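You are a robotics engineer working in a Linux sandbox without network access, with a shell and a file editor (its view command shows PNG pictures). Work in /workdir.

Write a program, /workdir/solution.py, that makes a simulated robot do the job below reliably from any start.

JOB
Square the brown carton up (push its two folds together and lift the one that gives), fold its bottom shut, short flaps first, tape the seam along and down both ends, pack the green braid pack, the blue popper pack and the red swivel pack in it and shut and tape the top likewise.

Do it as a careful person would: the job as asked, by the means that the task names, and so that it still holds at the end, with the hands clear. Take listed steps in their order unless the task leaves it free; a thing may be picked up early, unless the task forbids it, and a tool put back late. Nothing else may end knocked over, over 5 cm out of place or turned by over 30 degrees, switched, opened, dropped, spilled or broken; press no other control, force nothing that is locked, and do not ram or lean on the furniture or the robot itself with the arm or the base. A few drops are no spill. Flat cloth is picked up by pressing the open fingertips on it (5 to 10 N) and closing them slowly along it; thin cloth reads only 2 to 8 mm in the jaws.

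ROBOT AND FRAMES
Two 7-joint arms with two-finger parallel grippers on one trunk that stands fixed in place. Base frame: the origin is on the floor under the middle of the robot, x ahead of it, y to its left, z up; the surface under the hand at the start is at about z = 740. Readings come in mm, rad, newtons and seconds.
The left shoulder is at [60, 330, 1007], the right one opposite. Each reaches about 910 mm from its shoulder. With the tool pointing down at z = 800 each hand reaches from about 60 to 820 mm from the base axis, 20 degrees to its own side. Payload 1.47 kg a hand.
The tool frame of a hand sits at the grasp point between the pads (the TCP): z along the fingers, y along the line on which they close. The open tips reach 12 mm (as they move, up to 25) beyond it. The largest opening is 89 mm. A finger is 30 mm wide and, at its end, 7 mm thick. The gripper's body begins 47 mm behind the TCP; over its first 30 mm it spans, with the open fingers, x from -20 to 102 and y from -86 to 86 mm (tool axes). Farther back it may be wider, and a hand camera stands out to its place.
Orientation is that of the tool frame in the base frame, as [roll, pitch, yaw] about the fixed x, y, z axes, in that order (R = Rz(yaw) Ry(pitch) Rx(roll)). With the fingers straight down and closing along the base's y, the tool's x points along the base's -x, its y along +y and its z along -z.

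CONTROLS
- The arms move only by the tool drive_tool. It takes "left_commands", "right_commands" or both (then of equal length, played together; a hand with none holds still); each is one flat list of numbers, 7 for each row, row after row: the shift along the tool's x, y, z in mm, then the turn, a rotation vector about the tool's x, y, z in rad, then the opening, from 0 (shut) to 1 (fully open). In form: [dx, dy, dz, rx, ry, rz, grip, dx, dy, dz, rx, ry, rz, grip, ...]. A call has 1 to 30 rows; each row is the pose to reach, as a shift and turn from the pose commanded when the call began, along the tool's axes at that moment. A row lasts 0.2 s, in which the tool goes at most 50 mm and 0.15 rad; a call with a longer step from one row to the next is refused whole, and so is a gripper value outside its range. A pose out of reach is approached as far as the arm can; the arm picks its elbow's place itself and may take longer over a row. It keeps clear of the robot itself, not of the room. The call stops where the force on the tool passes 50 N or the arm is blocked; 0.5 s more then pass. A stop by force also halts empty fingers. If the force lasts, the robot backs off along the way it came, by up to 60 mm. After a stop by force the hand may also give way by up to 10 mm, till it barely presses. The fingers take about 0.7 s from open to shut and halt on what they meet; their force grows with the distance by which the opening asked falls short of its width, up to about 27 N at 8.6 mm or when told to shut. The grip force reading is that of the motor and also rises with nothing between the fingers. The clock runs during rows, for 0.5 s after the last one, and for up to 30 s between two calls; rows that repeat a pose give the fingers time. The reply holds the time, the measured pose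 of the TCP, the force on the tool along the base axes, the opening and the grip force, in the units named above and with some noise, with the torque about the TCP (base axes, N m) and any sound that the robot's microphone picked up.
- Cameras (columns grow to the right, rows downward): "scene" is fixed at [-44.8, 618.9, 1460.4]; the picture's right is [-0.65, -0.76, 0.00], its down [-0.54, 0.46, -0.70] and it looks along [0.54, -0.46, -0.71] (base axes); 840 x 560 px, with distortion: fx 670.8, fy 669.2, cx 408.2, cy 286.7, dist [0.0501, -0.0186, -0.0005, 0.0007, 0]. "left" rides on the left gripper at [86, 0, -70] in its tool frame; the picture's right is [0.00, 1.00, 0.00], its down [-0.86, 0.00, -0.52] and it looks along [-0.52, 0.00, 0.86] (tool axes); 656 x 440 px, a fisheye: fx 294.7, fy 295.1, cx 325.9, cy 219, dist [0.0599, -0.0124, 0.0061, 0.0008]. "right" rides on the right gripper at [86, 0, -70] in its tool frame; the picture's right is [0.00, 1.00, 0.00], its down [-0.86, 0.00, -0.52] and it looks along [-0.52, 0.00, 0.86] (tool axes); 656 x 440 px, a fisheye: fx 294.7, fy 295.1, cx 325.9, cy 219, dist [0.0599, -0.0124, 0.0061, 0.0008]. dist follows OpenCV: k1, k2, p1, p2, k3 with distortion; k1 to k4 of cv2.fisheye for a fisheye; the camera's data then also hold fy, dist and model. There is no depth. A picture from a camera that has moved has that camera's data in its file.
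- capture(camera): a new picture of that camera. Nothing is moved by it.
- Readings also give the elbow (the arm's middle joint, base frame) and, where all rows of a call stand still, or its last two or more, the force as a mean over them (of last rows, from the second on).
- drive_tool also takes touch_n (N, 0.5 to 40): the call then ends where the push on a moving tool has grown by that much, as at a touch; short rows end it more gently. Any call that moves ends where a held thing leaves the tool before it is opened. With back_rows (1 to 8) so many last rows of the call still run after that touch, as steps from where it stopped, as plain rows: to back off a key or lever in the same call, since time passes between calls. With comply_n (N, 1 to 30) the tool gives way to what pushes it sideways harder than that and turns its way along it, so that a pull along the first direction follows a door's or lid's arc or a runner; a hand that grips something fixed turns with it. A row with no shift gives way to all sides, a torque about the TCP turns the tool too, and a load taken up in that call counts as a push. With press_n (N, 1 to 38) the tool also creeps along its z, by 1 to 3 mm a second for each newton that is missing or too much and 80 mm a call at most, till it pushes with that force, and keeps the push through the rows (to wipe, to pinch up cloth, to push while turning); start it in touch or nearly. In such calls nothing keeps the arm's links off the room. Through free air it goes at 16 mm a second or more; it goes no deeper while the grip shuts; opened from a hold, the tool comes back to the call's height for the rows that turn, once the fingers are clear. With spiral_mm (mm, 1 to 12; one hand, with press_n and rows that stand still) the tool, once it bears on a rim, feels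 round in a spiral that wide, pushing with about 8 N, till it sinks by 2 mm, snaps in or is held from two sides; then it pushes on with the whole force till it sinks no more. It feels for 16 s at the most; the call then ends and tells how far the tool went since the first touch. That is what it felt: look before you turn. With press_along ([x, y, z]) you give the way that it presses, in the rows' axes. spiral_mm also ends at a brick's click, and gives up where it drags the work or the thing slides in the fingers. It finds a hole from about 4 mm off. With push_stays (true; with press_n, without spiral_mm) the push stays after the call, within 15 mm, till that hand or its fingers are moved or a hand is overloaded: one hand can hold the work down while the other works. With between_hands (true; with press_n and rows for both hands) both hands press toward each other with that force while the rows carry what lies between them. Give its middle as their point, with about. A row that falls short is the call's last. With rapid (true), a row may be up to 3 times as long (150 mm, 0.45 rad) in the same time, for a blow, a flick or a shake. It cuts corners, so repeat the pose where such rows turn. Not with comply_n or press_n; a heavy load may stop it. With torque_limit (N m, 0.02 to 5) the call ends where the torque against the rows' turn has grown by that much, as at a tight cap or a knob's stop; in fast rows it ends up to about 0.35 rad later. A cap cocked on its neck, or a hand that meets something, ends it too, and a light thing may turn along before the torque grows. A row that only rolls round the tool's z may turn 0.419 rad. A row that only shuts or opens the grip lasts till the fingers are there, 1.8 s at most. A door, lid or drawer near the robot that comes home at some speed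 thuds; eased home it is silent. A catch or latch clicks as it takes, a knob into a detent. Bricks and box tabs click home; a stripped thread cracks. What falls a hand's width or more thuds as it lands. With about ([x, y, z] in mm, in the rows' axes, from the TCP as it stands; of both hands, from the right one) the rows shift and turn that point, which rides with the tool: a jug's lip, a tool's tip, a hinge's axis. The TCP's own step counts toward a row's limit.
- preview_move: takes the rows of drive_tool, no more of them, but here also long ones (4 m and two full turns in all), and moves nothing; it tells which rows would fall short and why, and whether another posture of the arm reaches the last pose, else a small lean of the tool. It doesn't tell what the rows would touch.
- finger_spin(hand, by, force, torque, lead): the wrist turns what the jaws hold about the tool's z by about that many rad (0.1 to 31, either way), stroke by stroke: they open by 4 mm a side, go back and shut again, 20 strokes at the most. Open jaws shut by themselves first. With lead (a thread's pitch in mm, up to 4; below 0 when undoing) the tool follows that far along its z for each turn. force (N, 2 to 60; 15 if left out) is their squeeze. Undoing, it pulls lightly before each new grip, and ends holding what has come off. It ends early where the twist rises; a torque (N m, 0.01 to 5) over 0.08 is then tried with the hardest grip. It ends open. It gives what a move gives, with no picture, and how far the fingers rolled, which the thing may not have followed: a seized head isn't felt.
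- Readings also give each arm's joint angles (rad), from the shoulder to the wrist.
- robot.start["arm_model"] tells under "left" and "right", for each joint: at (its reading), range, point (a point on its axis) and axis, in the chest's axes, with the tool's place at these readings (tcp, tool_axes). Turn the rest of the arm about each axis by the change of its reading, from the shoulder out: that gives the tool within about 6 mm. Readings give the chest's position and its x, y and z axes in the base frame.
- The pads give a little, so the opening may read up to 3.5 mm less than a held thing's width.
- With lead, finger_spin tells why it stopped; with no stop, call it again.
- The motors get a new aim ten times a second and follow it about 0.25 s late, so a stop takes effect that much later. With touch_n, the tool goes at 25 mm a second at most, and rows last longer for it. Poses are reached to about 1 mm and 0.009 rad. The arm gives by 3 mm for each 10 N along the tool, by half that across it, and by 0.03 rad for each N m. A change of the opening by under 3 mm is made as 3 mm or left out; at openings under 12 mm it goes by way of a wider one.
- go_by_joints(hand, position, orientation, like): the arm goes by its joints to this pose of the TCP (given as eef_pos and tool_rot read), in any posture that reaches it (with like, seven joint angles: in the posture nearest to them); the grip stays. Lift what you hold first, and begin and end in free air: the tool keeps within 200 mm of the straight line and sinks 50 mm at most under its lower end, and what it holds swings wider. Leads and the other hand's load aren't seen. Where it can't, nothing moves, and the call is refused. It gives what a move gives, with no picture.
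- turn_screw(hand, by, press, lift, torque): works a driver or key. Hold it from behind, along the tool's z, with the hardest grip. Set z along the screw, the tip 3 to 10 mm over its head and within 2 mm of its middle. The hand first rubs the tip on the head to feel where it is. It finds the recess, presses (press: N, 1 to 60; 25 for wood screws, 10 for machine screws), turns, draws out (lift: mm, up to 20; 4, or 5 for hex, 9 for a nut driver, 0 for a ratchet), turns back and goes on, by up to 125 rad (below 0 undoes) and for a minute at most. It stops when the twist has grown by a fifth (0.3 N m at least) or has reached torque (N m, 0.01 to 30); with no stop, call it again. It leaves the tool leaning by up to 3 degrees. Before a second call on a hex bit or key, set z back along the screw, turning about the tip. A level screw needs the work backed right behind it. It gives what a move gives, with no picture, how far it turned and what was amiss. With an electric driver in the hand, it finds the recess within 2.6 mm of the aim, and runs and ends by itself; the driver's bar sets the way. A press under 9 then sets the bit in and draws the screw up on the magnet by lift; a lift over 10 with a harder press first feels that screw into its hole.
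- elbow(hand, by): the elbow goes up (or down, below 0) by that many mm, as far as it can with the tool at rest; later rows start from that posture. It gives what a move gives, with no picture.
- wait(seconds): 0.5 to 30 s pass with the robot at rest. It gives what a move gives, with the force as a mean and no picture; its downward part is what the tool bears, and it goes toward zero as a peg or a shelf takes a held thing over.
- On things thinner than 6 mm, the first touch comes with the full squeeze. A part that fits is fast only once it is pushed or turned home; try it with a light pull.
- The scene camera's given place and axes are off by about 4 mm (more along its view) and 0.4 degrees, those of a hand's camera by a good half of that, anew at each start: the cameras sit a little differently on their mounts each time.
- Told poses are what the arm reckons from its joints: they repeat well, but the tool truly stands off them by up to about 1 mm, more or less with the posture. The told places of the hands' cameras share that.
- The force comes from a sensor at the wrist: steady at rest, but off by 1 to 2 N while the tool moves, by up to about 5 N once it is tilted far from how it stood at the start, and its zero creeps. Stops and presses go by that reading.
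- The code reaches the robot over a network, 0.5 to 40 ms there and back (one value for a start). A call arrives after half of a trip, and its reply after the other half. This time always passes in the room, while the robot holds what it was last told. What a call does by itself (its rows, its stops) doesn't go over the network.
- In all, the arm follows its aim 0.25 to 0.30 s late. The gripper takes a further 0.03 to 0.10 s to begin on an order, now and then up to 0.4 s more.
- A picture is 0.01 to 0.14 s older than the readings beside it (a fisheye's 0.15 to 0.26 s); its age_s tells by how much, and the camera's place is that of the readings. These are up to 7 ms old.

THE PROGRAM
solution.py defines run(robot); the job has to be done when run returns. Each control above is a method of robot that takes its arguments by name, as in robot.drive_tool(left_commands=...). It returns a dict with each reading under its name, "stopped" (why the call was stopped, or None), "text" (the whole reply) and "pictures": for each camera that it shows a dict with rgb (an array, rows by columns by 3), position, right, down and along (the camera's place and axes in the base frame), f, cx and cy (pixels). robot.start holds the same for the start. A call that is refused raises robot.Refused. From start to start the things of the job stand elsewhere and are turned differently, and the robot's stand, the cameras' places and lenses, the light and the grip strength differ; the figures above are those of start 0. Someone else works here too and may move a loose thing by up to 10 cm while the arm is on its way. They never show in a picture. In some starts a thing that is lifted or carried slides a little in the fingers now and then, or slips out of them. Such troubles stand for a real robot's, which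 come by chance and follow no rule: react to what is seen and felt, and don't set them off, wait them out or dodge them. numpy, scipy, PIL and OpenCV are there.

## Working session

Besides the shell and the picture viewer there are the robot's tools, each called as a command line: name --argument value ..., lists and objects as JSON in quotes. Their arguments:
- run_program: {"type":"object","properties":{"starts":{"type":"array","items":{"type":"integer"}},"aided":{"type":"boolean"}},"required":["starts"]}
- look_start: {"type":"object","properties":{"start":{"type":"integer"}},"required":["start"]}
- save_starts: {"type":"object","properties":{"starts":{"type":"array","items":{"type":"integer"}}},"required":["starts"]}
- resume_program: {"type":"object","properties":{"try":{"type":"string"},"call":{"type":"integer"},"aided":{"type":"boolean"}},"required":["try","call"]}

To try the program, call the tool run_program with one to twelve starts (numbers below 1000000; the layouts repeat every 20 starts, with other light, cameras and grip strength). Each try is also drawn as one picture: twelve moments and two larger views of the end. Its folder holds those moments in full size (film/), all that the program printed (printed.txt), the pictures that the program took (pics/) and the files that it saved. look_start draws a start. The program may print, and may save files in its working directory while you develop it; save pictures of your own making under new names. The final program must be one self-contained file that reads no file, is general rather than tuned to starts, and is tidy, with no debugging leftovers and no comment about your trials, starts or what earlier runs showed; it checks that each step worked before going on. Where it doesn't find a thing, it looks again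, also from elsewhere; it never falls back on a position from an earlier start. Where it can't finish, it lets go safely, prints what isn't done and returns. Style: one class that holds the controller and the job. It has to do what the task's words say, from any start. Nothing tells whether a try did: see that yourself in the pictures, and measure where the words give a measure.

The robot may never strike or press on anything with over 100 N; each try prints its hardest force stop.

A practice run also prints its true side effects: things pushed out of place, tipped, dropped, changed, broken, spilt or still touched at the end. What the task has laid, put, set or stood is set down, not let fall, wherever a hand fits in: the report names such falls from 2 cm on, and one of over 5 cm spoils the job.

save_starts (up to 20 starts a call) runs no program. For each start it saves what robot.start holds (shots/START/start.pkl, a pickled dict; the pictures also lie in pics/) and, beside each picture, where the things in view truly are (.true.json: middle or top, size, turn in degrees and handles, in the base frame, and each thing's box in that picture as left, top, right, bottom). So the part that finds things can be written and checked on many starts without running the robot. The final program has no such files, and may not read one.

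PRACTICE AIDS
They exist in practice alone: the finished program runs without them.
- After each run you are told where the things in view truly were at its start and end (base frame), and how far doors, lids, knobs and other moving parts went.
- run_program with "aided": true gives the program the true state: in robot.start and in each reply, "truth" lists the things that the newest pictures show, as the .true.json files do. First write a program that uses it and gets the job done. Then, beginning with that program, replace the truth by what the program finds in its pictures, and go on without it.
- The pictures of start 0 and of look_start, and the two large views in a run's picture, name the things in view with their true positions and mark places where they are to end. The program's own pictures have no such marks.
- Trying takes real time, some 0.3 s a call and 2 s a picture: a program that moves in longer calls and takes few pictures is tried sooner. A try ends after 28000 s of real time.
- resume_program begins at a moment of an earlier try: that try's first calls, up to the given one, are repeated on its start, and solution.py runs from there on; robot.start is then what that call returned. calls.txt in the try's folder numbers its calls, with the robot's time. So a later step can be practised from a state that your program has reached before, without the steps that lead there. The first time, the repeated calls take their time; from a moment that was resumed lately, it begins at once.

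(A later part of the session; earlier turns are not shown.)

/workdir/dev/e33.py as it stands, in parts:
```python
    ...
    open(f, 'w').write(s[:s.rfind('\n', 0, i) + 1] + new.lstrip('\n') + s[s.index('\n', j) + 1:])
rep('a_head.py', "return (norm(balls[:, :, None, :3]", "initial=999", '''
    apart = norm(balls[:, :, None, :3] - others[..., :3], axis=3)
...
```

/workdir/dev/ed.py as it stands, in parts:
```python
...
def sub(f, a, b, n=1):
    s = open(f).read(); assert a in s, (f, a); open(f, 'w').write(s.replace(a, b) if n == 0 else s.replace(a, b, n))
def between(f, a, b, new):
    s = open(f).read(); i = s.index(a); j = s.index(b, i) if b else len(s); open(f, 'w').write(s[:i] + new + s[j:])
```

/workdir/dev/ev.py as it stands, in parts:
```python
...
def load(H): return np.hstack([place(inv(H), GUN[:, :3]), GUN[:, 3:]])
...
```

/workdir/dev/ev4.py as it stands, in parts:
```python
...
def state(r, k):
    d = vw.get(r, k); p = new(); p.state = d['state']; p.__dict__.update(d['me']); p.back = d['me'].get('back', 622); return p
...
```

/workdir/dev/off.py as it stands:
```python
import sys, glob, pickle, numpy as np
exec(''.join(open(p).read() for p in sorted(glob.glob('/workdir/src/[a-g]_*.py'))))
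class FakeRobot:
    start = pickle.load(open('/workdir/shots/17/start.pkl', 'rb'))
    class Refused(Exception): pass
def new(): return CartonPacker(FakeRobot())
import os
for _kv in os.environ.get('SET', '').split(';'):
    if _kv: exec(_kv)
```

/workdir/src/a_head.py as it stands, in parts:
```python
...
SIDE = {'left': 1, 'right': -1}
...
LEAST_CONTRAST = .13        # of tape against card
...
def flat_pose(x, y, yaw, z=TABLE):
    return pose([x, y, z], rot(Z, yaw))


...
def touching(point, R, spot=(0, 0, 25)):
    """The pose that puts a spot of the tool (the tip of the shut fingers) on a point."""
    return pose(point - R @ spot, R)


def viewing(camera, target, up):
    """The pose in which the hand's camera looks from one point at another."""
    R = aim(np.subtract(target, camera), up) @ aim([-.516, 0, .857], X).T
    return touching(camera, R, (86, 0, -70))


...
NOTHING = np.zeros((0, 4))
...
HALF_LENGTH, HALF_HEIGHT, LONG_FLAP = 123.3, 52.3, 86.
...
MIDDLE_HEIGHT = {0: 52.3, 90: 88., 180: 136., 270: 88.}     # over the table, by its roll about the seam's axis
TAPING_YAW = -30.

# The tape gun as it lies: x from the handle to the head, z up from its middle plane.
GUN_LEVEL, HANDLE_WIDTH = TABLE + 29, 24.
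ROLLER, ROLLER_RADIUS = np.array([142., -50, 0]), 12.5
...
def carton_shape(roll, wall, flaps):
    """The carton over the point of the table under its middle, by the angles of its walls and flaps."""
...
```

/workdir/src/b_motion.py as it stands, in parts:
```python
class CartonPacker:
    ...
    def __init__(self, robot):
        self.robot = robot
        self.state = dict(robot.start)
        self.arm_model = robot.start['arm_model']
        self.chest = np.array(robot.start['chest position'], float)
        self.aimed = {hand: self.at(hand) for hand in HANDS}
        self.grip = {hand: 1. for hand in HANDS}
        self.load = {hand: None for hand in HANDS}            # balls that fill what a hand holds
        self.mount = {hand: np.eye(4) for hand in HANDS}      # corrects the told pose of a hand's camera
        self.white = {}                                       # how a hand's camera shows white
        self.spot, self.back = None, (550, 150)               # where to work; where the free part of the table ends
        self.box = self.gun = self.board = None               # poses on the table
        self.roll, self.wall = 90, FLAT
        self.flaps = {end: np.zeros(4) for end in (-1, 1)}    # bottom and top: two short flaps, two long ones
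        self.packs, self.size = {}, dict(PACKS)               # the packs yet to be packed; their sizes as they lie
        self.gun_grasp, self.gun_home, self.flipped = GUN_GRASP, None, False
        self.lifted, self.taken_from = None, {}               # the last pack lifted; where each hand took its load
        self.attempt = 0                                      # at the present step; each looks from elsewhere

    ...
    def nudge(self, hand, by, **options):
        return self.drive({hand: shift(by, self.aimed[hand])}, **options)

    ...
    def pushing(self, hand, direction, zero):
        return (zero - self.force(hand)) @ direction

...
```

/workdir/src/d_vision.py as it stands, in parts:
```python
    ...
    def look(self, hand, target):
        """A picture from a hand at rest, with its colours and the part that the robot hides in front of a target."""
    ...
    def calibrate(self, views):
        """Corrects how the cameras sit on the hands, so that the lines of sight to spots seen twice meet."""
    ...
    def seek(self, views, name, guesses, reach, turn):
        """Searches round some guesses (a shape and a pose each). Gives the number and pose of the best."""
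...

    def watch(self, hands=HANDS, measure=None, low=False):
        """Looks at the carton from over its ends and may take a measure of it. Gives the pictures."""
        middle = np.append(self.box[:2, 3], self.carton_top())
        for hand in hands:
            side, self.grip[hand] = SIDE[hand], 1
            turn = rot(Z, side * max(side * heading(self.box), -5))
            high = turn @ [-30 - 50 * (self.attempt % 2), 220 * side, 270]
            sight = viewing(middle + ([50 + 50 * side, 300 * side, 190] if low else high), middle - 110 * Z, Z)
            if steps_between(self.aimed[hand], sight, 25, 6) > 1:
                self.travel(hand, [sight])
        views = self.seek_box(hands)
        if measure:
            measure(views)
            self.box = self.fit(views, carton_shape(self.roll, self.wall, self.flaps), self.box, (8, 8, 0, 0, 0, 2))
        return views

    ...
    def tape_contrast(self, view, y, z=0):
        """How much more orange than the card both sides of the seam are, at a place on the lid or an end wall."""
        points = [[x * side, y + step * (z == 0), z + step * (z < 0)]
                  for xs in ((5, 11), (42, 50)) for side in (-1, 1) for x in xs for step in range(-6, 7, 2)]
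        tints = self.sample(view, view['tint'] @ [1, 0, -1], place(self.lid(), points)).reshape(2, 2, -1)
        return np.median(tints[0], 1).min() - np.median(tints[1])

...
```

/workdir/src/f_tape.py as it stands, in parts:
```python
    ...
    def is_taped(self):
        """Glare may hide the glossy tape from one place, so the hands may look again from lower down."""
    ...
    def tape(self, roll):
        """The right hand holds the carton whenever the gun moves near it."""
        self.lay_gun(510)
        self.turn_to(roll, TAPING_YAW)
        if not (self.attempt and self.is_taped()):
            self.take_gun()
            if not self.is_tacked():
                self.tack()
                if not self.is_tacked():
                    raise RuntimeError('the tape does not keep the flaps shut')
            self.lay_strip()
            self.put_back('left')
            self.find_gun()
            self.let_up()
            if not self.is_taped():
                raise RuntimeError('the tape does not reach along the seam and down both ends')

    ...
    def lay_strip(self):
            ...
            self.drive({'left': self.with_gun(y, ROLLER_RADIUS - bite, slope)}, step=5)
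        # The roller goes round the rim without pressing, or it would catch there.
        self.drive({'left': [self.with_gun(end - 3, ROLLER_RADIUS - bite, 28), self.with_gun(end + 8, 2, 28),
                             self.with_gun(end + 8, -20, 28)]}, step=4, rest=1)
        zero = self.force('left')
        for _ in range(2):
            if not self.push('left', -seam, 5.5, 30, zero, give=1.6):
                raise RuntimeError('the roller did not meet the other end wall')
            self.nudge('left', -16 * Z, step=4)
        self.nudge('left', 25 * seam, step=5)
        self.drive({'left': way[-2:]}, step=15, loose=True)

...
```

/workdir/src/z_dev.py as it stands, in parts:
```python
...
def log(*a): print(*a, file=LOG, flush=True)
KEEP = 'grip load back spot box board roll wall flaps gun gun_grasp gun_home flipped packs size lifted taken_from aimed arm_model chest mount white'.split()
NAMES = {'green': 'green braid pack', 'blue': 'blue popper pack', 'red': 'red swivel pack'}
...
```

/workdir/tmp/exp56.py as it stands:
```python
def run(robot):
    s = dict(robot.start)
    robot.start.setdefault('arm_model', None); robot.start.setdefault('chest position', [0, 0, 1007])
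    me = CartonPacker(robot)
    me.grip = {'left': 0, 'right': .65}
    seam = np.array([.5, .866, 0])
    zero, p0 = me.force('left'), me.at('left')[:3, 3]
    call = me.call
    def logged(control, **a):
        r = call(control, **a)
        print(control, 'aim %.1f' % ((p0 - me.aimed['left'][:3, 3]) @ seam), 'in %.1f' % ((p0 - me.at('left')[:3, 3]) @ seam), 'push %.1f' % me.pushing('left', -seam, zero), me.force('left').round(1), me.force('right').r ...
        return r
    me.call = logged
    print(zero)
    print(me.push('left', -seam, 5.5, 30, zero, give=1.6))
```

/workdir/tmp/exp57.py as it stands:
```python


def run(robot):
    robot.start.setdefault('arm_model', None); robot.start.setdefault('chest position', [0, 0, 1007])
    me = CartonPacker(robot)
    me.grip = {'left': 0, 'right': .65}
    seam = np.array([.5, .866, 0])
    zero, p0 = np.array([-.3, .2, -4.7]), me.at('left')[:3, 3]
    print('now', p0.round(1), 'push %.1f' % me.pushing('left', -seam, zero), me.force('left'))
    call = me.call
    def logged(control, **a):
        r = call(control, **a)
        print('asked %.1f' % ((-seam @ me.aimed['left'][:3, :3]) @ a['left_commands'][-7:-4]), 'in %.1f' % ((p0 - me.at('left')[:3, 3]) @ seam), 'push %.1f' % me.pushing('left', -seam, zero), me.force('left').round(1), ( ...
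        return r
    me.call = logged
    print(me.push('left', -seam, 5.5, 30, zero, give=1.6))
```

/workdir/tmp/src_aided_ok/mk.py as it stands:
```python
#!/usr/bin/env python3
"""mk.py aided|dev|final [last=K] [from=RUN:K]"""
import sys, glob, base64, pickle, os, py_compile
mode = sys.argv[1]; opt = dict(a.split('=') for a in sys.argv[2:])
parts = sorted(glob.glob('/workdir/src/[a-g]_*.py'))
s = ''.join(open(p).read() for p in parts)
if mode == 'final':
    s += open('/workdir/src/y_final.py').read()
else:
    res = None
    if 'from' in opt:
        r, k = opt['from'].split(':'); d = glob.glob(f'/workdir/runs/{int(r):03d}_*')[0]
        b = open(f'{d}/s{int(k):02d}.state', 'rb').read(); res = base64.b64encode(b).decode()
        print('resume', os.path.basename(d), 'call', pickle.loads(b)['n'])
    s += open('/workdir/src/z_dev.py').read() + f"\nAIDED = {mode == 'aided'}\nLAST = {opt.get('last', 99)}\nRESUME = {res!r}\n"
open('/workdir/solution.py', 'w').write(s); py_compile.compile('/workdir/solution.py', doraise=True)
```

```bash
cd /workdir; cat dev/vis.py; sed -n 1,40p dev/t10.py; grep -n "def is_taped" -A14 src/f_tape.py; grep -n "def push" -A16 src/b_motion.py; grep -n "def tape_contrast" -B1 -A8 src/*.py
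```

```text
from off import *
import vw, cv2, os
time.sleep = lambda s: None
def groups(run):
    """consecutive pictures of one look"""
    ds = [vw.loadp(f) for f in sorted(glob.glob(vw.rundir(run) + '/p*.pkl'))]; out = []
    for d in ds:
        d['tag'] = d['name'].split('_', 2)[2]
        if out and out[-1][-1]['n'] + 1 == d['n'] and out[-1][-1]['tag'] == d['tag'] and len(out[-1]) == 1 and d['hand'] != out[-1][-1]['hand']: out[-1].append(d)
        else: out.append([d])
    return out
def packer(g):
    p = new(); p.state = g[-1]['state']; p.__dict__.update(pickle.loads(pickle.dumps(g[0]['me'])))
    pics = {d['hand']: d['pic'] for d in g}; p.picture = lambda hand: pics[hand]
    return p
def truths(g): return {t['name']: t for d in g for t in d['truth'] or []}
def true_box(g, roll, wall, flaps):
    t = truths(g); flaps = {e: f.copy() for e, f in flaps.items()}
    for n in ('left wall', 'right wall'):
        if 'brown carton ' + n in t: wall = t['brown carton ' + n]['now']
    for end, e in ((-1, 'bottom'), (1, 'top')):
        for k, s in enumerate(('right', 'left', 'back', 'front')):
            if f'brown carton {s} {e} flap' in t: flaps[end][k] = t[f'brown carton {s} {e} flap']['now']
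    if 'brown carton' in t: c = t['brown carton']; F = np.array(c['centre']); R = rot(Z, wrap(c['yaw'] + 90, 180)) @ rot(Y, roll)
    elif 'brown carton inside' in t: c = t['brown carton inside']; R = rot(Z, wrap(c['yaw'] + 90, 180)) @ rot(Y, roll); F = c['top'] - R @ [-86.7, 0, -44.3]
    else: return None, wall, flaps
    m = F + R @ [-1.7 - 85 * sin(wall), -85 * cos(wall), 0]
    return flat_pose(*m[:2], wrap(c['yaw'] + 90, 180)), wall, flaps
def draw(p, view, shape, T, col=(0, 255, 0), im=None, s=1, sp=5):
    if im is None:
        im = view['rgb'][..., ::-1].copy(); im[~view['clear']] = im[~view['clear']] // 2 + np.uint8([60, 0, 0])
        im = cv2.resize(im, None, fx=s, fy=s, interpolation=cv2.INTER_CUBIC)
    P, runs, w = p.marks(view, shape, T, sp); u, v = p.pixels(view, *place(inv(view['camera']) @ T, P).T)
    for a, b in zip(u, v): cv2.circle(im, (int(round((a + .5) * s - .5)), int(round((b + .5) * s - .5))), 1 if s > 1 else 0, col, -1)
    return im
def mount_of(run):
    f = vw.rundir(run) + '/mount.pkl'
    if not os.path.exists(f):
        views = []
        for g in groups(run):
            p = packer(g)
            for d in g:
                if len(views) < 2 or d['n'] % 2: v = p.look(d['hand'], np.array([450, 100, 800.])); del v['edges'], v['tint']; views.append(v)
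        p.calibrate(views[:18]); pickle.dump(p.mount, open(f, 'wb'))
    return pickle.load(open(f, 'rb'))
def mstr(m): return ' | '.join(str(np.append(m[h][:3, 3], np.degrees(Rotation.from_matrix(m[h][:3, :3]).as_rotvec())).round(2).tolist()) for h in HANDS)
_packer = packer; _white = {}
def white_of(folder):
    if folder not in _white:
        ds = [vw.loadp(sorted(glob.glob(f'{folder}/p*_{h}_*.pkl'))[0]) for h in HANDS]
        _white[folder] = {d['hand']: CartonPacker.neutral(np.log(cv2.GaussianBlur(d['pic']['rgb'].astype(np.float32), None, 1) + 6)) for d in ds}
    return _white[folder]
def packer(g):
    p = _packer(g)
    if not p.white: p.white = dict(white_of(os.path.dirname(g[0]['file'])))
    return p
from vis import *
def tp(d, name, z):
    t = {t['name']: t for t in d['truth']}.get(name)
    return t and flat_pose(*t['centre'][:2], t['yaw'], t['centre'][2] - z)
def err(TT, T):
    if TT is None: return '(%.0f %.0f %.0f)' % (*T[:2, 3], heading(T))
    e = inv(TT) @ T; return '%.1f %.1f %.1f %.1f' % (*e[:3, 3], wrap(heading(e), 180))
if __name__ == '__main__':
    ims = []
    d = vw.get('40s0', 54); p = packer([d]); v = p.look('right', p.packs['green'][:3, 3])
    TT = tp(d, 'green braid pack', 15); sh = block(PACKS['green'], 'green')
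    print('true', p.score([v], sh, TT), p.support([v], sh, TT), 'known', err(TT, p.packs['green']))
    for level in (BOARD, TABLE):
        T = p.fit([v], sh, flat_pose(*p.packs['green'][:2, 3], 0, level), (110, 110, 0, 0, 0, 90)); print(err(TT, T), p.score([v], sh, T), p.support([v], sh, T))
    B = tp(d, 'order board', 7); print('board', err(B, p.board)); T = p.fit([v], block(BOARD_SIZE, 'white'), p.board, (110, 110, 0, 0, 0, 30)); print(err(B, T), p.support([v], block(BOARD_SIZE, 'white'), T))
    ims.append(draw(p, v, sh, TT, s=1))
    for c in ('green', 'white'): ims.append(np.dstack([p.coloured(v, c) * 255] * 3).astype(np.uint8))
    d = vw.get('40s12', 32); p = packer([d]); v = p.look('left', p.gun[:3, 3]); TT = tp(d, 'red tape gun', 0); sh = gun_shape()
    print('gun true', p.score([v], sh, TT), p.support([v], sh, TT), err(TT, p.gun))
    T = p.fit([v], sh, p.gun, (110, 110, 0, 0, 0, 40)); print(err(TT, T), p.score([v], sh, T), p.support([v], sh, T))
    im = draw(p, v, sh, TT, sp=3); ims.append(draw(p, v, sh, T, (255, 0, 255), im, sp=3))
    vw.tile(ims)
105:    def is_taped(self):
106-        """Glare may hide the glossy tape from one place, so the hands may look again from lower down."""
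107-        views = []
108-        for low in (False, True):
109-            views += self.watch(low=low)
110-            lid = [max(self.tape_contrast(view, y) for view in views) for y in range(-100, 101, 50)]
111-            ends = [max(self.tape_contrast(view, SIDE[hand] * HALF_LENGTH, -30)
112-                        for view in views if view['hand'] == hand) for hand in HANDS]
113-            if min(lid + ends) > LEAST_CONTRAST:
114-                return True
115-        return False
116-
117-    def tape(self, roll):
118-        """The right hand holds the carton whenever the gun moves near it."""
119-        self.lay_gun(510)
84:    def pushing(self, hand, direction, zero):
85-        return (zero - self.force(hand)) @ direction
86-
87:    def push(self, hand, direction, force, reach, zero=None, give=.6):
88-        """Goes on along a direction until the hand pushes with a force. Gives False if it meets nothing."""
89-        zero = self.force(hand) if zero is None else zero
90-        end = shift(reach * direction, self.aimed[hand])
91-        if self.pushing(hand, direction, zero) < 2:
92-            self.drive({hand: end}, step=2.5, touch_n=2.5)
93-        for _ in range(12):
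94-            missing = force - self.pushing(hand, direction, zero)
95-            if abs(missing) < .8 + force / 20:
96-                return True
97-            if (self.at(hand) - end)[:3, 3] @ direction > -.5 and missing > 0:
98-                return False
99-            self.nudge(hand, np.clip(give * missing, -6, 6) * direction, step=3, rest=1)
100-        return False
101-
102-    def press(self, hand, force):
103-        """Presses down from where the hand is; the push stays till it moves again."""
src/d_vision.py-323-
src/d_vision.py:324:    def tape_contrast(self, view, y, z=0):
src/d_vision.py-325-        """How much more orange than the card both sides of the seam are, at a place on the lid or an end wall."""
src/d_vision.py-326-        points = [[x * side, y + step * (z == 0), z + step * (z < 0)]
src/d_vision.py-327-                  for xs in ((5, 11), (42, 50)) for side in (-1, 1) for x in xs for step in range(-6, 7, 2)]
src/d_vision.py-328-        tints = self.sample(view, view['tint'] @ [1, 0, -1], place(self.lid(), points)).reshape(2, 2, -1)
src/d_vision.py-329-        return np.median(tints[0], 1).min() - np.median(tints[1])
src/d_vision.py-330-
src/d_vision.py-331-    def find_gun(self):
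src/d_vision.py-332-        known = self.gun
--
src/z_dev.py-163-
src/z_dev.py:164:    def tape_contrast(self, view, y, z=0):
src/z_dev.py-165-        c = super().tape_contrast(view, y, z); self.cs = getattr(self, 'cs', []) + [round(float(c), 2)]; return c
src/z_dev.py-166-
src/z_dev.py-167-    def is_tacked(self):
src/z_dev.py-168-        self.cs = []; r = super().is_tacked(); log('   tape', self.cs, r); return r
src/z_dev.py-169-
src/z_dev.py-170-    def is_taped(self):
src/z_dev.py-171-        self.cs = []; r = super().is_taped(); log('   tape', self.cs, r); return r
src/z_dev.py-172-
```

```bash
cd /workdir; sed -n 1,80p dev/kin.py
```

```text
"""kinematic dry run of the whole job on the saved layouts"""
from off import *
import json, traceback
D = lambda q: np.degrees(q).round().astype(int).tolist()
def truth(s):
    t = {}
    for f in glob.glob(f'/workdir/shots/{s}/pics/*.true.json'):
        j = json.load(open(f)); j = j if isinstance(j, list) else j.get('things', j); t.update({x['name']: x for x in j})
    return t
class Kin(CartonPacker):
    def __init__(self, s):
        r = FakeRobot(); r.start = pickle.load(open(f'/workdir/shots/{s}/start.pkl', 'rb')); super().__init__(r); self.t = truth(s); self.notes = []; self.swings = 0
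    def note(self, s):
        st = [f.name for f in traceback.extract_stack() if f.filename == '<string>' and f.name not in ('drive', 'nudge', 'move', '<lambda>', 'persist', 'approach', 'push')]
        s = f'{self.k}:' + '/'.join(st[-2:]) + ' ' + s
        if not any(n.split(' ')[:3] == s.split(' ')[:3] for n in self.notes): self.notes.append(s)
    def setq(self, hand, q):
        (p,), (R,) = self.forward(hand, q[None])[:2]
        self.state.update({hand + '_joint angles': q, hand + '_eef_pos': p, hand + '_tool_rot': Rotation.from_matrix(R).as_euler('xyz')})
    def call(self, control, **a): return {'stopped': None, 'text': ''}
    def run_way(self, hand, way):
        Q = self.joints(hand)[None]; qs = []; worst = 0
        for T in refine([self.aimed[hand], *way], 30, 7):
            Q, e = self.solve(hand, T, Q, 4); qs.append(Q[0]); worst = max(worst, e[0])
        return np.array(qs), worst
    def drive(self, ways, step=40, turn=8, rest=0, loose=False, **o):
        for hand in ways:
            way = np.reshape(ways[hand], (-1, 4, 4)); qs, e = self.run_way(hand, way)
            if e > .01 and not loose: self.note(f'{hand} OOR {e:.2f} {D(qs[-1])}')
            b = self.balls(hand, qs)
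            if len(ways) == 1 and gap(b, self.arm_balls(OTHER[hand])).min() < -5: self.note(f'{hand} other {gap(b, self.arm_balls(OTHER[hand])).min():.0f}')
            if self.own_gap(hand, b).min() < 0: self.note(f'{hand} own {self.own_gap(hand, b).min():.0f}')
            if gap(b, MAST_BALLS).min() < 10: self.note(f'{hand} mast {gap(b, MAST_BALLS).min():.0f}')
            if qs[:, 3].max() > 2.93: self.note(f'{hand} j4 {D(qs[:, 3].max())}')
            x, y, z, r = np.moveaxis(b, 2, 0); lf = np.maximum.reduce([self.back[0] + .45 * (z - TABLE) - x, np.abs(y - self.back[1]) - 200, z - 1010]) - r
            if self.spot is not None and lf.min() < 0: self.note(f'{hand} leaflet {lf.min():.0f}')
            self.setq(hand, qs[-1]); self.aimed[hand] = way[-1] if e < .01 else self.at(hand)
            self.state[hand + '_opening'] = max(89 * self.grip[hand], 22.5 if self.grip[hand] == 0 else 0) + (4.5 if .3 < self.grip[hand] < .53 else 0)
        return False
    def in_reach(self, hand, way): return self.run_way(hand, way)[1] < .01
    def swing(self, hand, route): self.setq(hand, route[-1]); self.aimed[hand] = self.at(hand); self.swings += 1; return True
    def travel(self, hand, way, obstacles=NOTHING):
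        try: super().travel(hand, way, obstacles)
        except RuntimeError:
            others = np.vstack([self.arm_balls(OTHER[hand]), obstacles]); c, q = self.postures(hand, way, others); q = q[0]; b = self.balls(hand, q)
            self.note(f'{hand} NOWAY {c[0]:.1f} {D(q[0])} {D(q[-1])} minj4 {D(q[:, 3].min())} strain {self.strain(hand, q, others).max():.1f} gap {gap(b, others).min():.0f} at {way[0][:3, 3].round()}'); self.setq(hand, q[0]); self.aimed[hand] = self.at(hand)
        c = self.follow(hand, self.joints(hand)[None], way, np.vstack([self.arm_balls(OTHER[hand]), obstacles]))[0][0]
        if c > 2.5: self.note(f'{hand} cost {c:.1f}')
    def pushing(self, *a): return 8
    def push(self, hand, direction, force, reach, zero=None, give=.6): self.nudge(hand, min(reach / 2, 12) * direction); return True
    def look(self, hand, target): return {'hand': hand}
    def calibrate(self, views): pass
    def seek_box(self, hands): return [{'hand': h} for h in hands]
    def fit(self, views, shape, start, spread): return flat_pose(self.box[0, 3] - 190, 0, 0) if spread[0] == 120 else start
    def measure_wall(self, v): pass
    def measure_flaps(self, v, w): pass
    def tape_contrast(self, view, y, z=0): return float(self.flaps[self.upper_end()][2] == 90) * (z == 0 or self.at("left")[2, 3] < self.lid()[2, 3] + 125)
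    def check_gun(self): pass
    def in_carton(self, c): return True
    def find_gun(self): return 0
    def find_pack(self, c): return 0
    def make_room(self): pass
    def seek(self, views, name, guesses, reach, turn):
        t = self.t; c = t.get('brown carton') or t['brown carton inside']; yaw = wrap(c['yaw'] + 90, 180); box = flat_pose(*c.get('centre', c.get('top'))[:2], yaw) @ pose([44 * ('top' in c), -85, 0])
        if name == 'carton': return 0, box
        if name == 'tape gun':
            g = t.get('red tape gun'); return 0, flat_pose(*g['centre'][:2], g['yaw'], GUN_LEVEL) if g else flat_pose(box[0, 3], box[1, 3] + 340, 0, GUN_LEVEL)
        if name == 'board': b = t.get('order board') or dict(centre=box[:3, 3] - 320 * Y, yaw=90); return 0, flat_pose(*b['centre'][:2], b['yaw'])
        p = [v for k, v in t.items() if k.startswith(name.split()[0]) and k.endswith('pack')]; p = p[0] if p else dict(centre=box[:3, 3] - 320 * Y + 90 * X * (list(PACKS).index(name.split()[0]) - 1), yaw=90); return 0, flat_pose(*p['centre'][:2], p['yaw'], BOARD)
if __name__ == '__main__':
  for s in map(int, sys.argv[1:]):
    p = Kin(s)
    try:
        for p.k, (name, step) in enumerate(p.steps()): step()
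    except (RuntimeError, KeyError) as e: p.notes.append(f'{p.k} FAIL {e!r} ' + '/'.join(f.name for f in traceback.extract_tb(e.__traceback__)[1:]))
    print(s, p.spot is not None and p.spot.round(), 'sw', p.swings, *p.notes, sep=' | ', flush=True)
```

```bash
cd /workdir; cat dev/off.py | head -30; cat > dev/tails.py <<'EOF'
"""Tape contrast down the end walls in the program's own pictures of a run (no pkl needed)."""
from off import *
import json, re, cv2, os
time.sleep = lambda s: None
def items_of(d):
    pics = sorted((int(os.path.basename(p).split('_')[0]), os.path.basename(p).split('_')[1][:-4], p) for p in glob.glob(d + '/pics/*.png') if 'scene' not in p)
    pics = [p for p in pics if p[0] > 0]; seq, items, i = '', [], 0
    while i < len(pics):
        if i + 1 < len(pics) and pics[i][1] == 'left' and pics[i + 1][1] == 'right' and pics[i + 1][0] - pics[i][0] <= 2:
            seq += 'P'; items.append((pics[i][2], pics[i + 1][2])); i += 2
        else: seq += pics[i][1][0]; items.append((pics[i][2],)); i += 1
    return seq, items
def view_of(p, f, target):
    hand = 'left' if 'left' in os.path.basename(f) else 'right'
    c = json.load(open(f[:-4] + '.json')); c = {k: np.array(v) if isinstance(v, list) else v for k, v in c.items()}; c['rgb'] = cv2.imread(f)[..., ::-1].copy()
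    R = np.transpose([c['right'], c['down'], c['along']]) @ np.array([[0, 1, 0], [-.857, 0, -.516], [-.516, 0, .857]])
    p.at = lambda h: touching(c['position'], R, (86, 0, -70)); p.picture = lambda h: c; p.arm_balls = lambda h: NOTHING
    p.state[hand + '_opening'] = 89
    return p.look(hand, np.array(target, float))
def fitted(p, pair, roll):
    top = 928.3 if roll else 844.6; c = json.load(open(pair[1][:-4] + '.json')); P, A = np.array(c['position']), np.array(c['along']); m = P + A * (top - 110 - P[2]) / A[2]
    p.roll, p.wall = roll, 90; p.flaps = {-1: np.full(4, 90.), 1: np.full(4, 0. if roll else 90.)}; p.box = flat_pose(*m[:2], -30)
    views = [view_of(p, f, [*m[:2], 810]) for f in pair]
    p.box = p.seek(views, 'carton', [(carton_shape(roll, 90, p.flaps), p.box)], 110, 25)[1]
    return views
if __name__ == '__main__':
  for s in sys.argv[2:]:
    d = f'/workdir/runs/{sys.argv[1]}_start{s}'; seq, items = items_of(d); p = new(); p.state = dict(p.state)
    p.calibrate([view_of(p, it[0], [500, 100, 740]) for it in items[:8]])
    tapes = [m.end() - 1 for m in re.finditer('rl{2,}P', seq)]
    for roll, pair in ((180, items[tapes[1]]), (0, items[seq.rindex('P')])):
        views = fitted(p, pair, roll)
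        print(s, 'top' if not roll else 'bot', *[v['hand'][0] + ' ' + ' '.join('%4.2f' % p.tape_contrast(v, SIDE[v['hand']] * HALF_LENGTH, z) for z in (-10, -15, -20, -30, -40, -50, -60, -70)) for v in views], sep=' | ', flush=True)
EOF
cd dev; export OMP_NUM_THREADS=1; (python3 tails.py 056 39 40 41 42 43 > ../tmp/t1.txt 2>&1 &  python3 tails.py 056 44 45 46 47 48 > ../tmp/t2.txt 2>&1; wait); cat ../tmp/t1.txt ../tmp/t2.txt; nproc
```

```text
import sys, glob, pickle, numpy as np
exec(''.join(open(p).read() for p in sorted(glob.glob('/workdir/src/[a-g]_*.py'))))
class FakeRobot:
    start = pickle.load(open('/workdir/shots/17/start.pkl', 'rb'))
    class Refused(Exception): pass
def new(): return CartonPacker(FakeRobot())
import os
for _kv in os.environ.get('SET', '').split(';'):
    if _kv: exec(_kv)
39 | bot | l 0.36 0.40 0.44 0.40 0.39 0.37 0.30 0.18 | r 0.62 0.68 0.67 0.63 0.62 0.62 0.44 0.09
39 | top | l 0.40 0.38 0.36 0.19 0.14 0.20 0.35 0.49 | r 0.54 0.56 0.56 0.54 0.53 0.51 0.49 0.48
40 | bot | l 0.44 0.41 0.40 0.41 0.42 0.34 0.19 0.07 | r 0.72 0.73 0.72 0.69 0.69 0.64 0.35 0.05
40 | top | l 0.54 0.53 0.50 0.46 0.46 0.46 0.47 0.47 | r 0.71 0.69 0.67 0.64 0.61 0.60 0.61 0.60
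41 | bot | l 0.47 0.46 0.43 0.43 0.48 0.47 0.38 0.18 | r 0.71 0.70 0.70 0.68 0.67 0.63 0.43 0.07
41 | top | l 0.55 0.53 0.51 0.49 0.49 0.52 0.53 0.51 | r 0.69 0.70 0.68 0.66 0.64 0.61 0.61 0.58
42 | bot | l 0.42 0.38 0.33 0.29 0.30 0.36 0.32 0.17 | r 0.70 0.71 0.71 0.71 0.67 0.64 0.45 0.09
42 | top | l 0.48 0.46 0.45 0.47 0.48 0.47 0.47 0.51 | r 0.66 0.66 0.66 0.63 0.61 0.59 0.57 0.55
43 | bot | l 0.13 0.08 0.05 0.07 0.12 0.18 0.17 0.10 | r 0.70 0.70 0.71 0.71 0.68 0.64 0.38 0.05
43 | top | l 0.57 0.56 0.54 0.50 0.50 0.49 0.50 0.51 | r 0.69 0.71 0.70 0.63 0.60 0.57 0.56 0.54
44 | bot | l 0.41 0.37 0.32 0.37 0.45 0.43 0.29 0.14 | r 0.79 0.81 0.80 0.78 0.77 0.71 0.41 0.08
44 | top | l 0.53 0.55 0.52 0.50 0.48 0.48 0.48 0.48 | r 0.71 0.71 0.72 0.70 0.65 0.63 0.60 0.57
45 | bot | l 0.44 0.46 0.46 0.47 0.45 0.47 0.43 0.25 | r 0.59 0.65 0.65 0.63 0.62 0.59 0.43 0.12
45 | top | l 0.44 0.45 0.48 0.50 0.50 0.48 0.48 0.49 | r 0.56 0.65 0.64 0.61 0.59 0.57 0.56 0.56
46 | bot | l 0.47 0.46 0.42 0.40 0.41 0.32 0.22 0.09 | r 0.73 0.71 0.69 0.70 0.69 0.66 0.44 0.07
46 | top | l 0.59 0.59 0.53 0.48 0.49 0.54 0.56 0.56 | r 0.72 0.71 0.70 0.65 0.65 0.63 0.60 0.59
47 | bot | l 0.50 0.48 0.42 0.37 0.38 0.36 0.32 0.15 | r 0.69 0.68 0.67 0.63 0.63 0.61 0.39 0.08
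47 | top | l 0.51 0.48 0.47 0.46 0.48 0.47 0.49 0.51 | r 0.63 0.63 0.62 0.59 0.56 0.54 0.54 0.52
48 | bot | l 0.41 0.48 0.51 0.47 0.44 0.43 0.35 0.20 | r 0.66 0.72 0.71 0.68 0.66 0.64 0.40 0.07
48 | top | l 0.41 0.48 0.50 0.50 0.50 0.49 0.50 0.49 | r 0.61 0.66 0.66 0.63 0.60 0.57 0.57 0.54
1
```

```bash
cd /workdir; cat > dev/e34.py <<'EOF'
from ed import *
sub('b_motion.py', '''        for _ in range(12):
            missing = force - self.pushing(hand, direction, zero)
''', '''        missing = 0
        for _ in range(12):
            before, missing = missing, force - self.pushing(hand, direction, zero)
''')
sub('b_motion.py', '''                return False
            self.nudge(hand, np.clip(give * missing''', '''                return False
            if before * missing < 0:        # the contact is stiffer than thought
                give /= 2
            self.nudge(hand, np.clip(give * missing''')
sub('a_head.py', '''TAPING_YAW = -30.
''', '''TAPING_YAW = -30.
# Two sets of places, from the middle of the lid, where the cameras face the end walls of the carton as it is taped.
END_VIEWS = ({'left': (100, 300, 190), 'right': (0, -300, 190)}, {'left': (0, 330, 160), 'right': (-60, -250, 230)})
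''')
sub('d_vision.py', '''measure=None, low=False):
        """Looks at the carton from over its ends and may take a measure of it. Gives the pictures."""''', '''measure=None, places=None):
        """Looks at the carton from over its ends or from given places, and may measure it. Gives the pictures."""''')
sub('d_vision.py', '''            high = turn @ [-30 - 50 * (self.attempt % 2), 220 * side, 270]
            sight = viewing(middle + ([50 + 50 * side, 300 * side, 190] if low else high), middle - 110 * Z, Z)
''', '''            offset = places[hand] if places else turn @ [-30 - 50 * (self.attempt % 2), 220 * side, 270]
            sight = viewing(middle + offset, middle - 110 * Z, Z)
''')
between('f_tape.py', '    def is_taped(self):', '    def tape(self, roll):', '''    def is_taped(self):
        """Glare may hide the glossy tape from one place, so the hands may look again from another."""
        views = []
        for places in END_VIEWS:
            views += self.watch(places=places)
            lid = [max(self.tape_contrast(view, y) for view in views) for y in range(-100, 101, 50)]
            ends = [max(self.tape_contrast(view, SIDE[hand] * HALF_LENGTH, z) for view in views if view['hand'] == hand)
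                    for hand in HANDS for z in (-15, -28, -41)]
            if min(lid + ends) > LEAST_CONTRAST:
                return True
        return False

''')
sub('f_tape.py', "if not (self.attempt and self.is_taped()):", "if not (self.last_strip == roll and self.is_taped()):")
sub('f_tape.py', """            self.nudge('left', -16 * Z, step=4)
""", """            self.nudge('left', -16 * Z, step=4)
        self.last_strip = self.roll
""")
import glob
f = [f for f in glob.glob('[a-g]_*.py') if 'self.lifted, self.taken_from = None' in open(f).read()][0]
sub(f, """        self.lifted, self.taken_from = None""", """        self.last_strip = None                                # the carton's roll when a strip was last laid in full
        self.lifted, self.taken_from = None""")
sub('z_dev.py', "flipped packs size", "flipped last_strip packs size")
EOF
cd dev; python3 e34.py; cd ../src; ./mk.py final; awk 'length>120' ../solution.py; cd ../dev; sed -i 's/    def tape_contrast(self, view, y, z=0): return .*/    def tape_contrast(self, view, y, z=0):\n        self.tc = getattr(self, "tc", 0) + (z == -41); return float(self.flaps[self.upper_end()][2] == 90) * (z != -41 or self.tc % 6 not in (1, 2))/' kin.py; export OMP_NUM_THREADS=1; time timeout 560 python3 kin.py 0 3 5 6 7 12 17 19 | cut -c1-420
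```

```text
0 | [450. 211.] | sw | 24 | 2:turn_to/carry right mast 8 | 4:turn_to/carry right mast 9 | 8:fold/fold_short_flaps left cost 3.2 | 9:grasp_gun/grasp left cost 2.9
3 | [436. 100.] | sw | 30 | 3:tape/lay_strip left cost 2.7 | 8:fold/fold_short_flaps left cost 3.3
5 | [450.  93.] | sw | 33 | 3:tape/lay_strip left cost 3.0 | 8:fold/fold_short_flaps left cost 3.2
6 | [440. 102.] | sw | 32 | 3:tape/lay_strip left cost 2.9 | 8:fold/fold_short_flaps left cost 3.2
7 | [420. 101.] | sw | 31 | 3:tape/lay_strip left cost 2.8 | 8:fold/fold_short_flaps left cost 3.3 | 9:tape/lay_strip left cost 2.7
12 | [401. 100.] | sw | 38 | 4:turn_to/carry left cost 3.3 | 4:turn_to/carry left j4 168 | 8:fold/fold_short_flaps left cost 3.2
17 | [450 100] | sw | 34 | 3:tape/lay_strip left cost 2.8 | 8:fold/fold_short_flaps left cost 3.2
19 | [450. 132.] | sw | 29 | 8:fold/fold_short_flaps left cost 3.2
real	3m35.258s
user	3m29.290s
sys	0m1.437s
```

```bash
cd /workdir/dev; export OMP_NUM_THREADS=1; cat > t43.py <<'EOF'
from tails import *
d = '/workdir/runs/056_start43'; seq, items = items_of(d); p = new(); p.state = dict(p.state)
p.calibrate([view_of(p, it[0], [500, 100, 740]) for it in items[:8]])
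tapes = [m.end() - 1 for m in re.finditer('rl{2,}P', seq)]
pair = items[tapes[1] + 1]; views = fitted(p, pair, 180); print(pair)
for v in views: print(v['hand'], ' '.join('%4.2f' % p.tape_contrast(v, SIDE[v['hand']] * HALF_LENGTH, z) for z in (-15, -28, -41, -50, -60, -70)), '| lid', ' '.join('%4.2f' % p.tape_contrast(v, y) for y in range(-100, 101, 50)))
cv2.imwrite('/workdir/tmp/look.png', np.hstack([cv2.imread(f) for f in pair]))
EOF
python3 t43.py
```

```text
('/workdir/runs/056_start43/pics/389_left.png', '/workdir/runs/056_start43/pics/390_right.png')
left 0.46 0.42 0.43 0.41 0.22 -0.01 | lid 0.49 0.50 0.59 0.62 0.62
right 0.81 0.77 0.74 0.72 0.31 0.00 | lid 0.75 0.71 0.70 0.66 0.62
```

View /workdir/tmp/look.png

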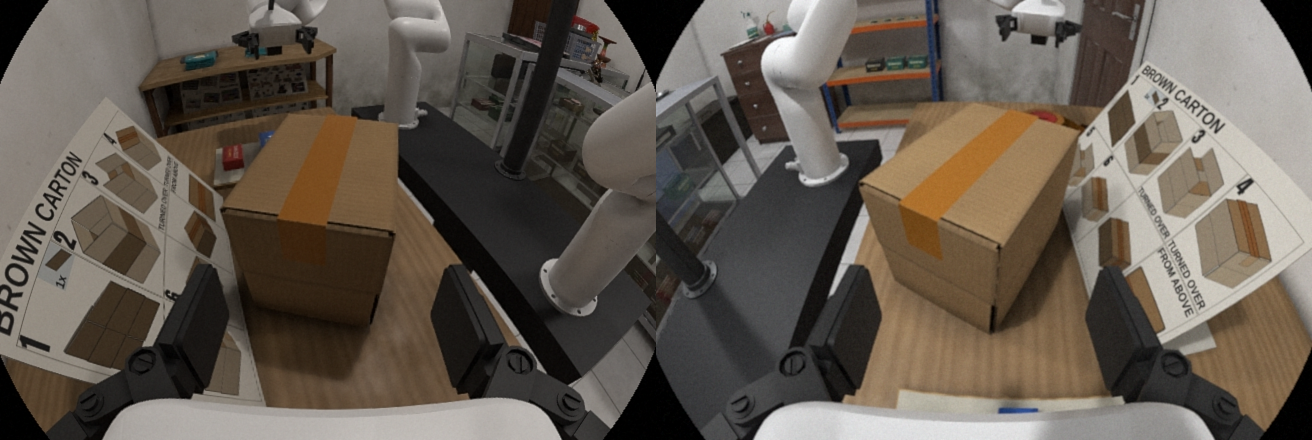

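```bash
cd /workdir/src; ./mk.py final exp=/workdir/tmp/exp57.py; echo ok
```

```text
ok
```

resume_program --try "056_start39" --call 673

```text
start 39: the program ran to its end; ended at 1175 s after 2 calls; force stops 0; side effects: parcel front top is still touched; tape gun is still touched; picture: runs/059_start39/film.png
truly, at the start (base frame, mm): green braid pack middle [626.0, -134.0, 769.0], turned -58.0 degrees; brown carton inside top [438.0, 270.0, 828.0], turned -77.0 degrees; blue popper pack middle [549.0, -181.0, 770.0], turned -58.0 degrees; red swivel pack middle [473.0, -229.0, 767.0], turned -58.0 degrees; brown carton left top flap middle [561.0, 335.0, 749.0], turned to 0.0 degrees (shut 90.0, open 0.0); brown carton front top flap middle [573.0, 302.0, 742.0], turned to 0.0 degrees (shut 90.0, open 0.0); brown carton left wall middle [474.0, 315.0, 749.0], turned to 2.0 degrees (shut 90.0, open 0.0); brown carton right bottom flap middle [441.0, 60.0, 745.0], turned to -0.0 degrees (shut 90.0, open 0.0); order board middle [549.0, -181.0, 747.0], turned -58.0 degrees; brown carton back bottom flap middle [429.0, 94.0, 752.0], turned to 0.0 degrees (shut 90.0, open 0.0); brown carton right wall middle [528.0, 80.0, 745.0], turned to 2.0 degrees (shut 90.0, open 0.0); brown carton left bottom flap middle [386.0, 294.0, 749.0], turned to 0.0 degrees (shut 90.0, open 0.0); brown carton back top flap middle [612.0, 136.0, 752.0], turned to 0.0 degrees (shut 90.0, open 0.0); carton leaflet middle [819.0, 251.0, 873.0], turned -86.0 degrees; brown carton front bottom flap middle [390.0, 259.0, 742.0], turned to 0.0 degrees (shut 90.0, open 0.0); brown carton back wall middle [520.0, 115.0, 752.0], turned to 178.0 degrees (shut 90.0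, open 0.0)
truly, at the end (base frame, mm): brown carton middle [527.0, 91.0, 792.0], turned -120.0 degrees; brown carton right top flap middle [411.0, 65.0, 839.0], turned to 90.0 degrees (shut 90.0, open 0.0); brown carton front top flap middle [489.0, 113.0, 843.0], turned to 90.3 degrees (shut 90.0, open 0.0); red tape gun middle [561.0, 339.0, 942.0], turned -118.0 degrees; brown carton right wall middle [390.0, 28.0, 792.0], turned to 89.3 degrees (shut 90.0, open 0.0); brown carton back top flap middle [412.0, 154.0, 843.0], turned to 90.2 degrees (shut 90.0, open 0.0); brown carton front bottom flap middle [489.0, 113.0, 742.0], turned to 90.0 degrees (shut 90.0, open 0.0); brown carton left top flap middle [490.0, 202.0, 839.0], turned to 90.0 degrees (shut 90.0, open 0.0); brown carton back wall middle [375.0, 176.0, 792.0], turned to 90.7 degrees (shut 90.0, open 0.0); brown carton left wall middle [511.0, 239.0, 792.0], turned to 89.3 degrees (shut 90.0, open 0.0); order board middle [549.0, -181.0, 747.0], turned -58.0 degrees; carton leaflet middle [819.0, 251.0, 873.0], turned -86.0 degrees
truly, parts that move: brown carton left top flap turns from 90 (shut) to 0 (open) degrees: 0 at the start, 0 to 90 on the way, 90 at the end; brown carton front top flap turns from 90 (shut) to 0 (open) degrees: 0 at the start, 0 to 90.3 on the way, 90.3 at the end; brown carton left wall turns from 90 (shut) to 0 (open) degrees: 2 at the start, 2 to 89.3 on the way, 89.3 at the end; brown carton right bottom flap turns from 90 (shut) to 0 (open) degrees: -0 at the start, -0 to -0 on the way, -0 at the end; brown carton back bottom flap turns from 90 (shut) to 0 (open) degrees: 0 at the start, 0 to 0 on the way, 0 at the end; brown carton right wall turns from 90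 (shut) to 0 (open) degrees: 2 at the start, 2 to 89.3 on the way, 89.3 at the end; brown carton left bottom flap turns from 90 (shut) to 0 (open) degrees: 0 at the start, 0 to 0 on the way, 0 at the end; brown carton back top flap turns from 90 (shut) to 0 (open) degrees: 0 at the start, 0 to 90.2 on the way, 90.2 at the end
now [584.9 390.1 952.7] push 2.5 [ 1.2  2.2 -5.5]
asked 4.8 in 1.8 push 9.2 [ 4.7  7.9 -2.1] 
asked -2.9 in 1.0 push 5.6 [ 2.9  4.8 -3.7] 
True
```

```bash
cd /workdir/src; ./mk.py final; wc -l ../solution.py; tail -4 ../solution.py; md5sum ../solution.py
```

```text
1591 ../solution.py


def run(robot):
    CartonPacker(robot).work()
aba32f47b652e8540680917815510fd5  ../solution.py
```

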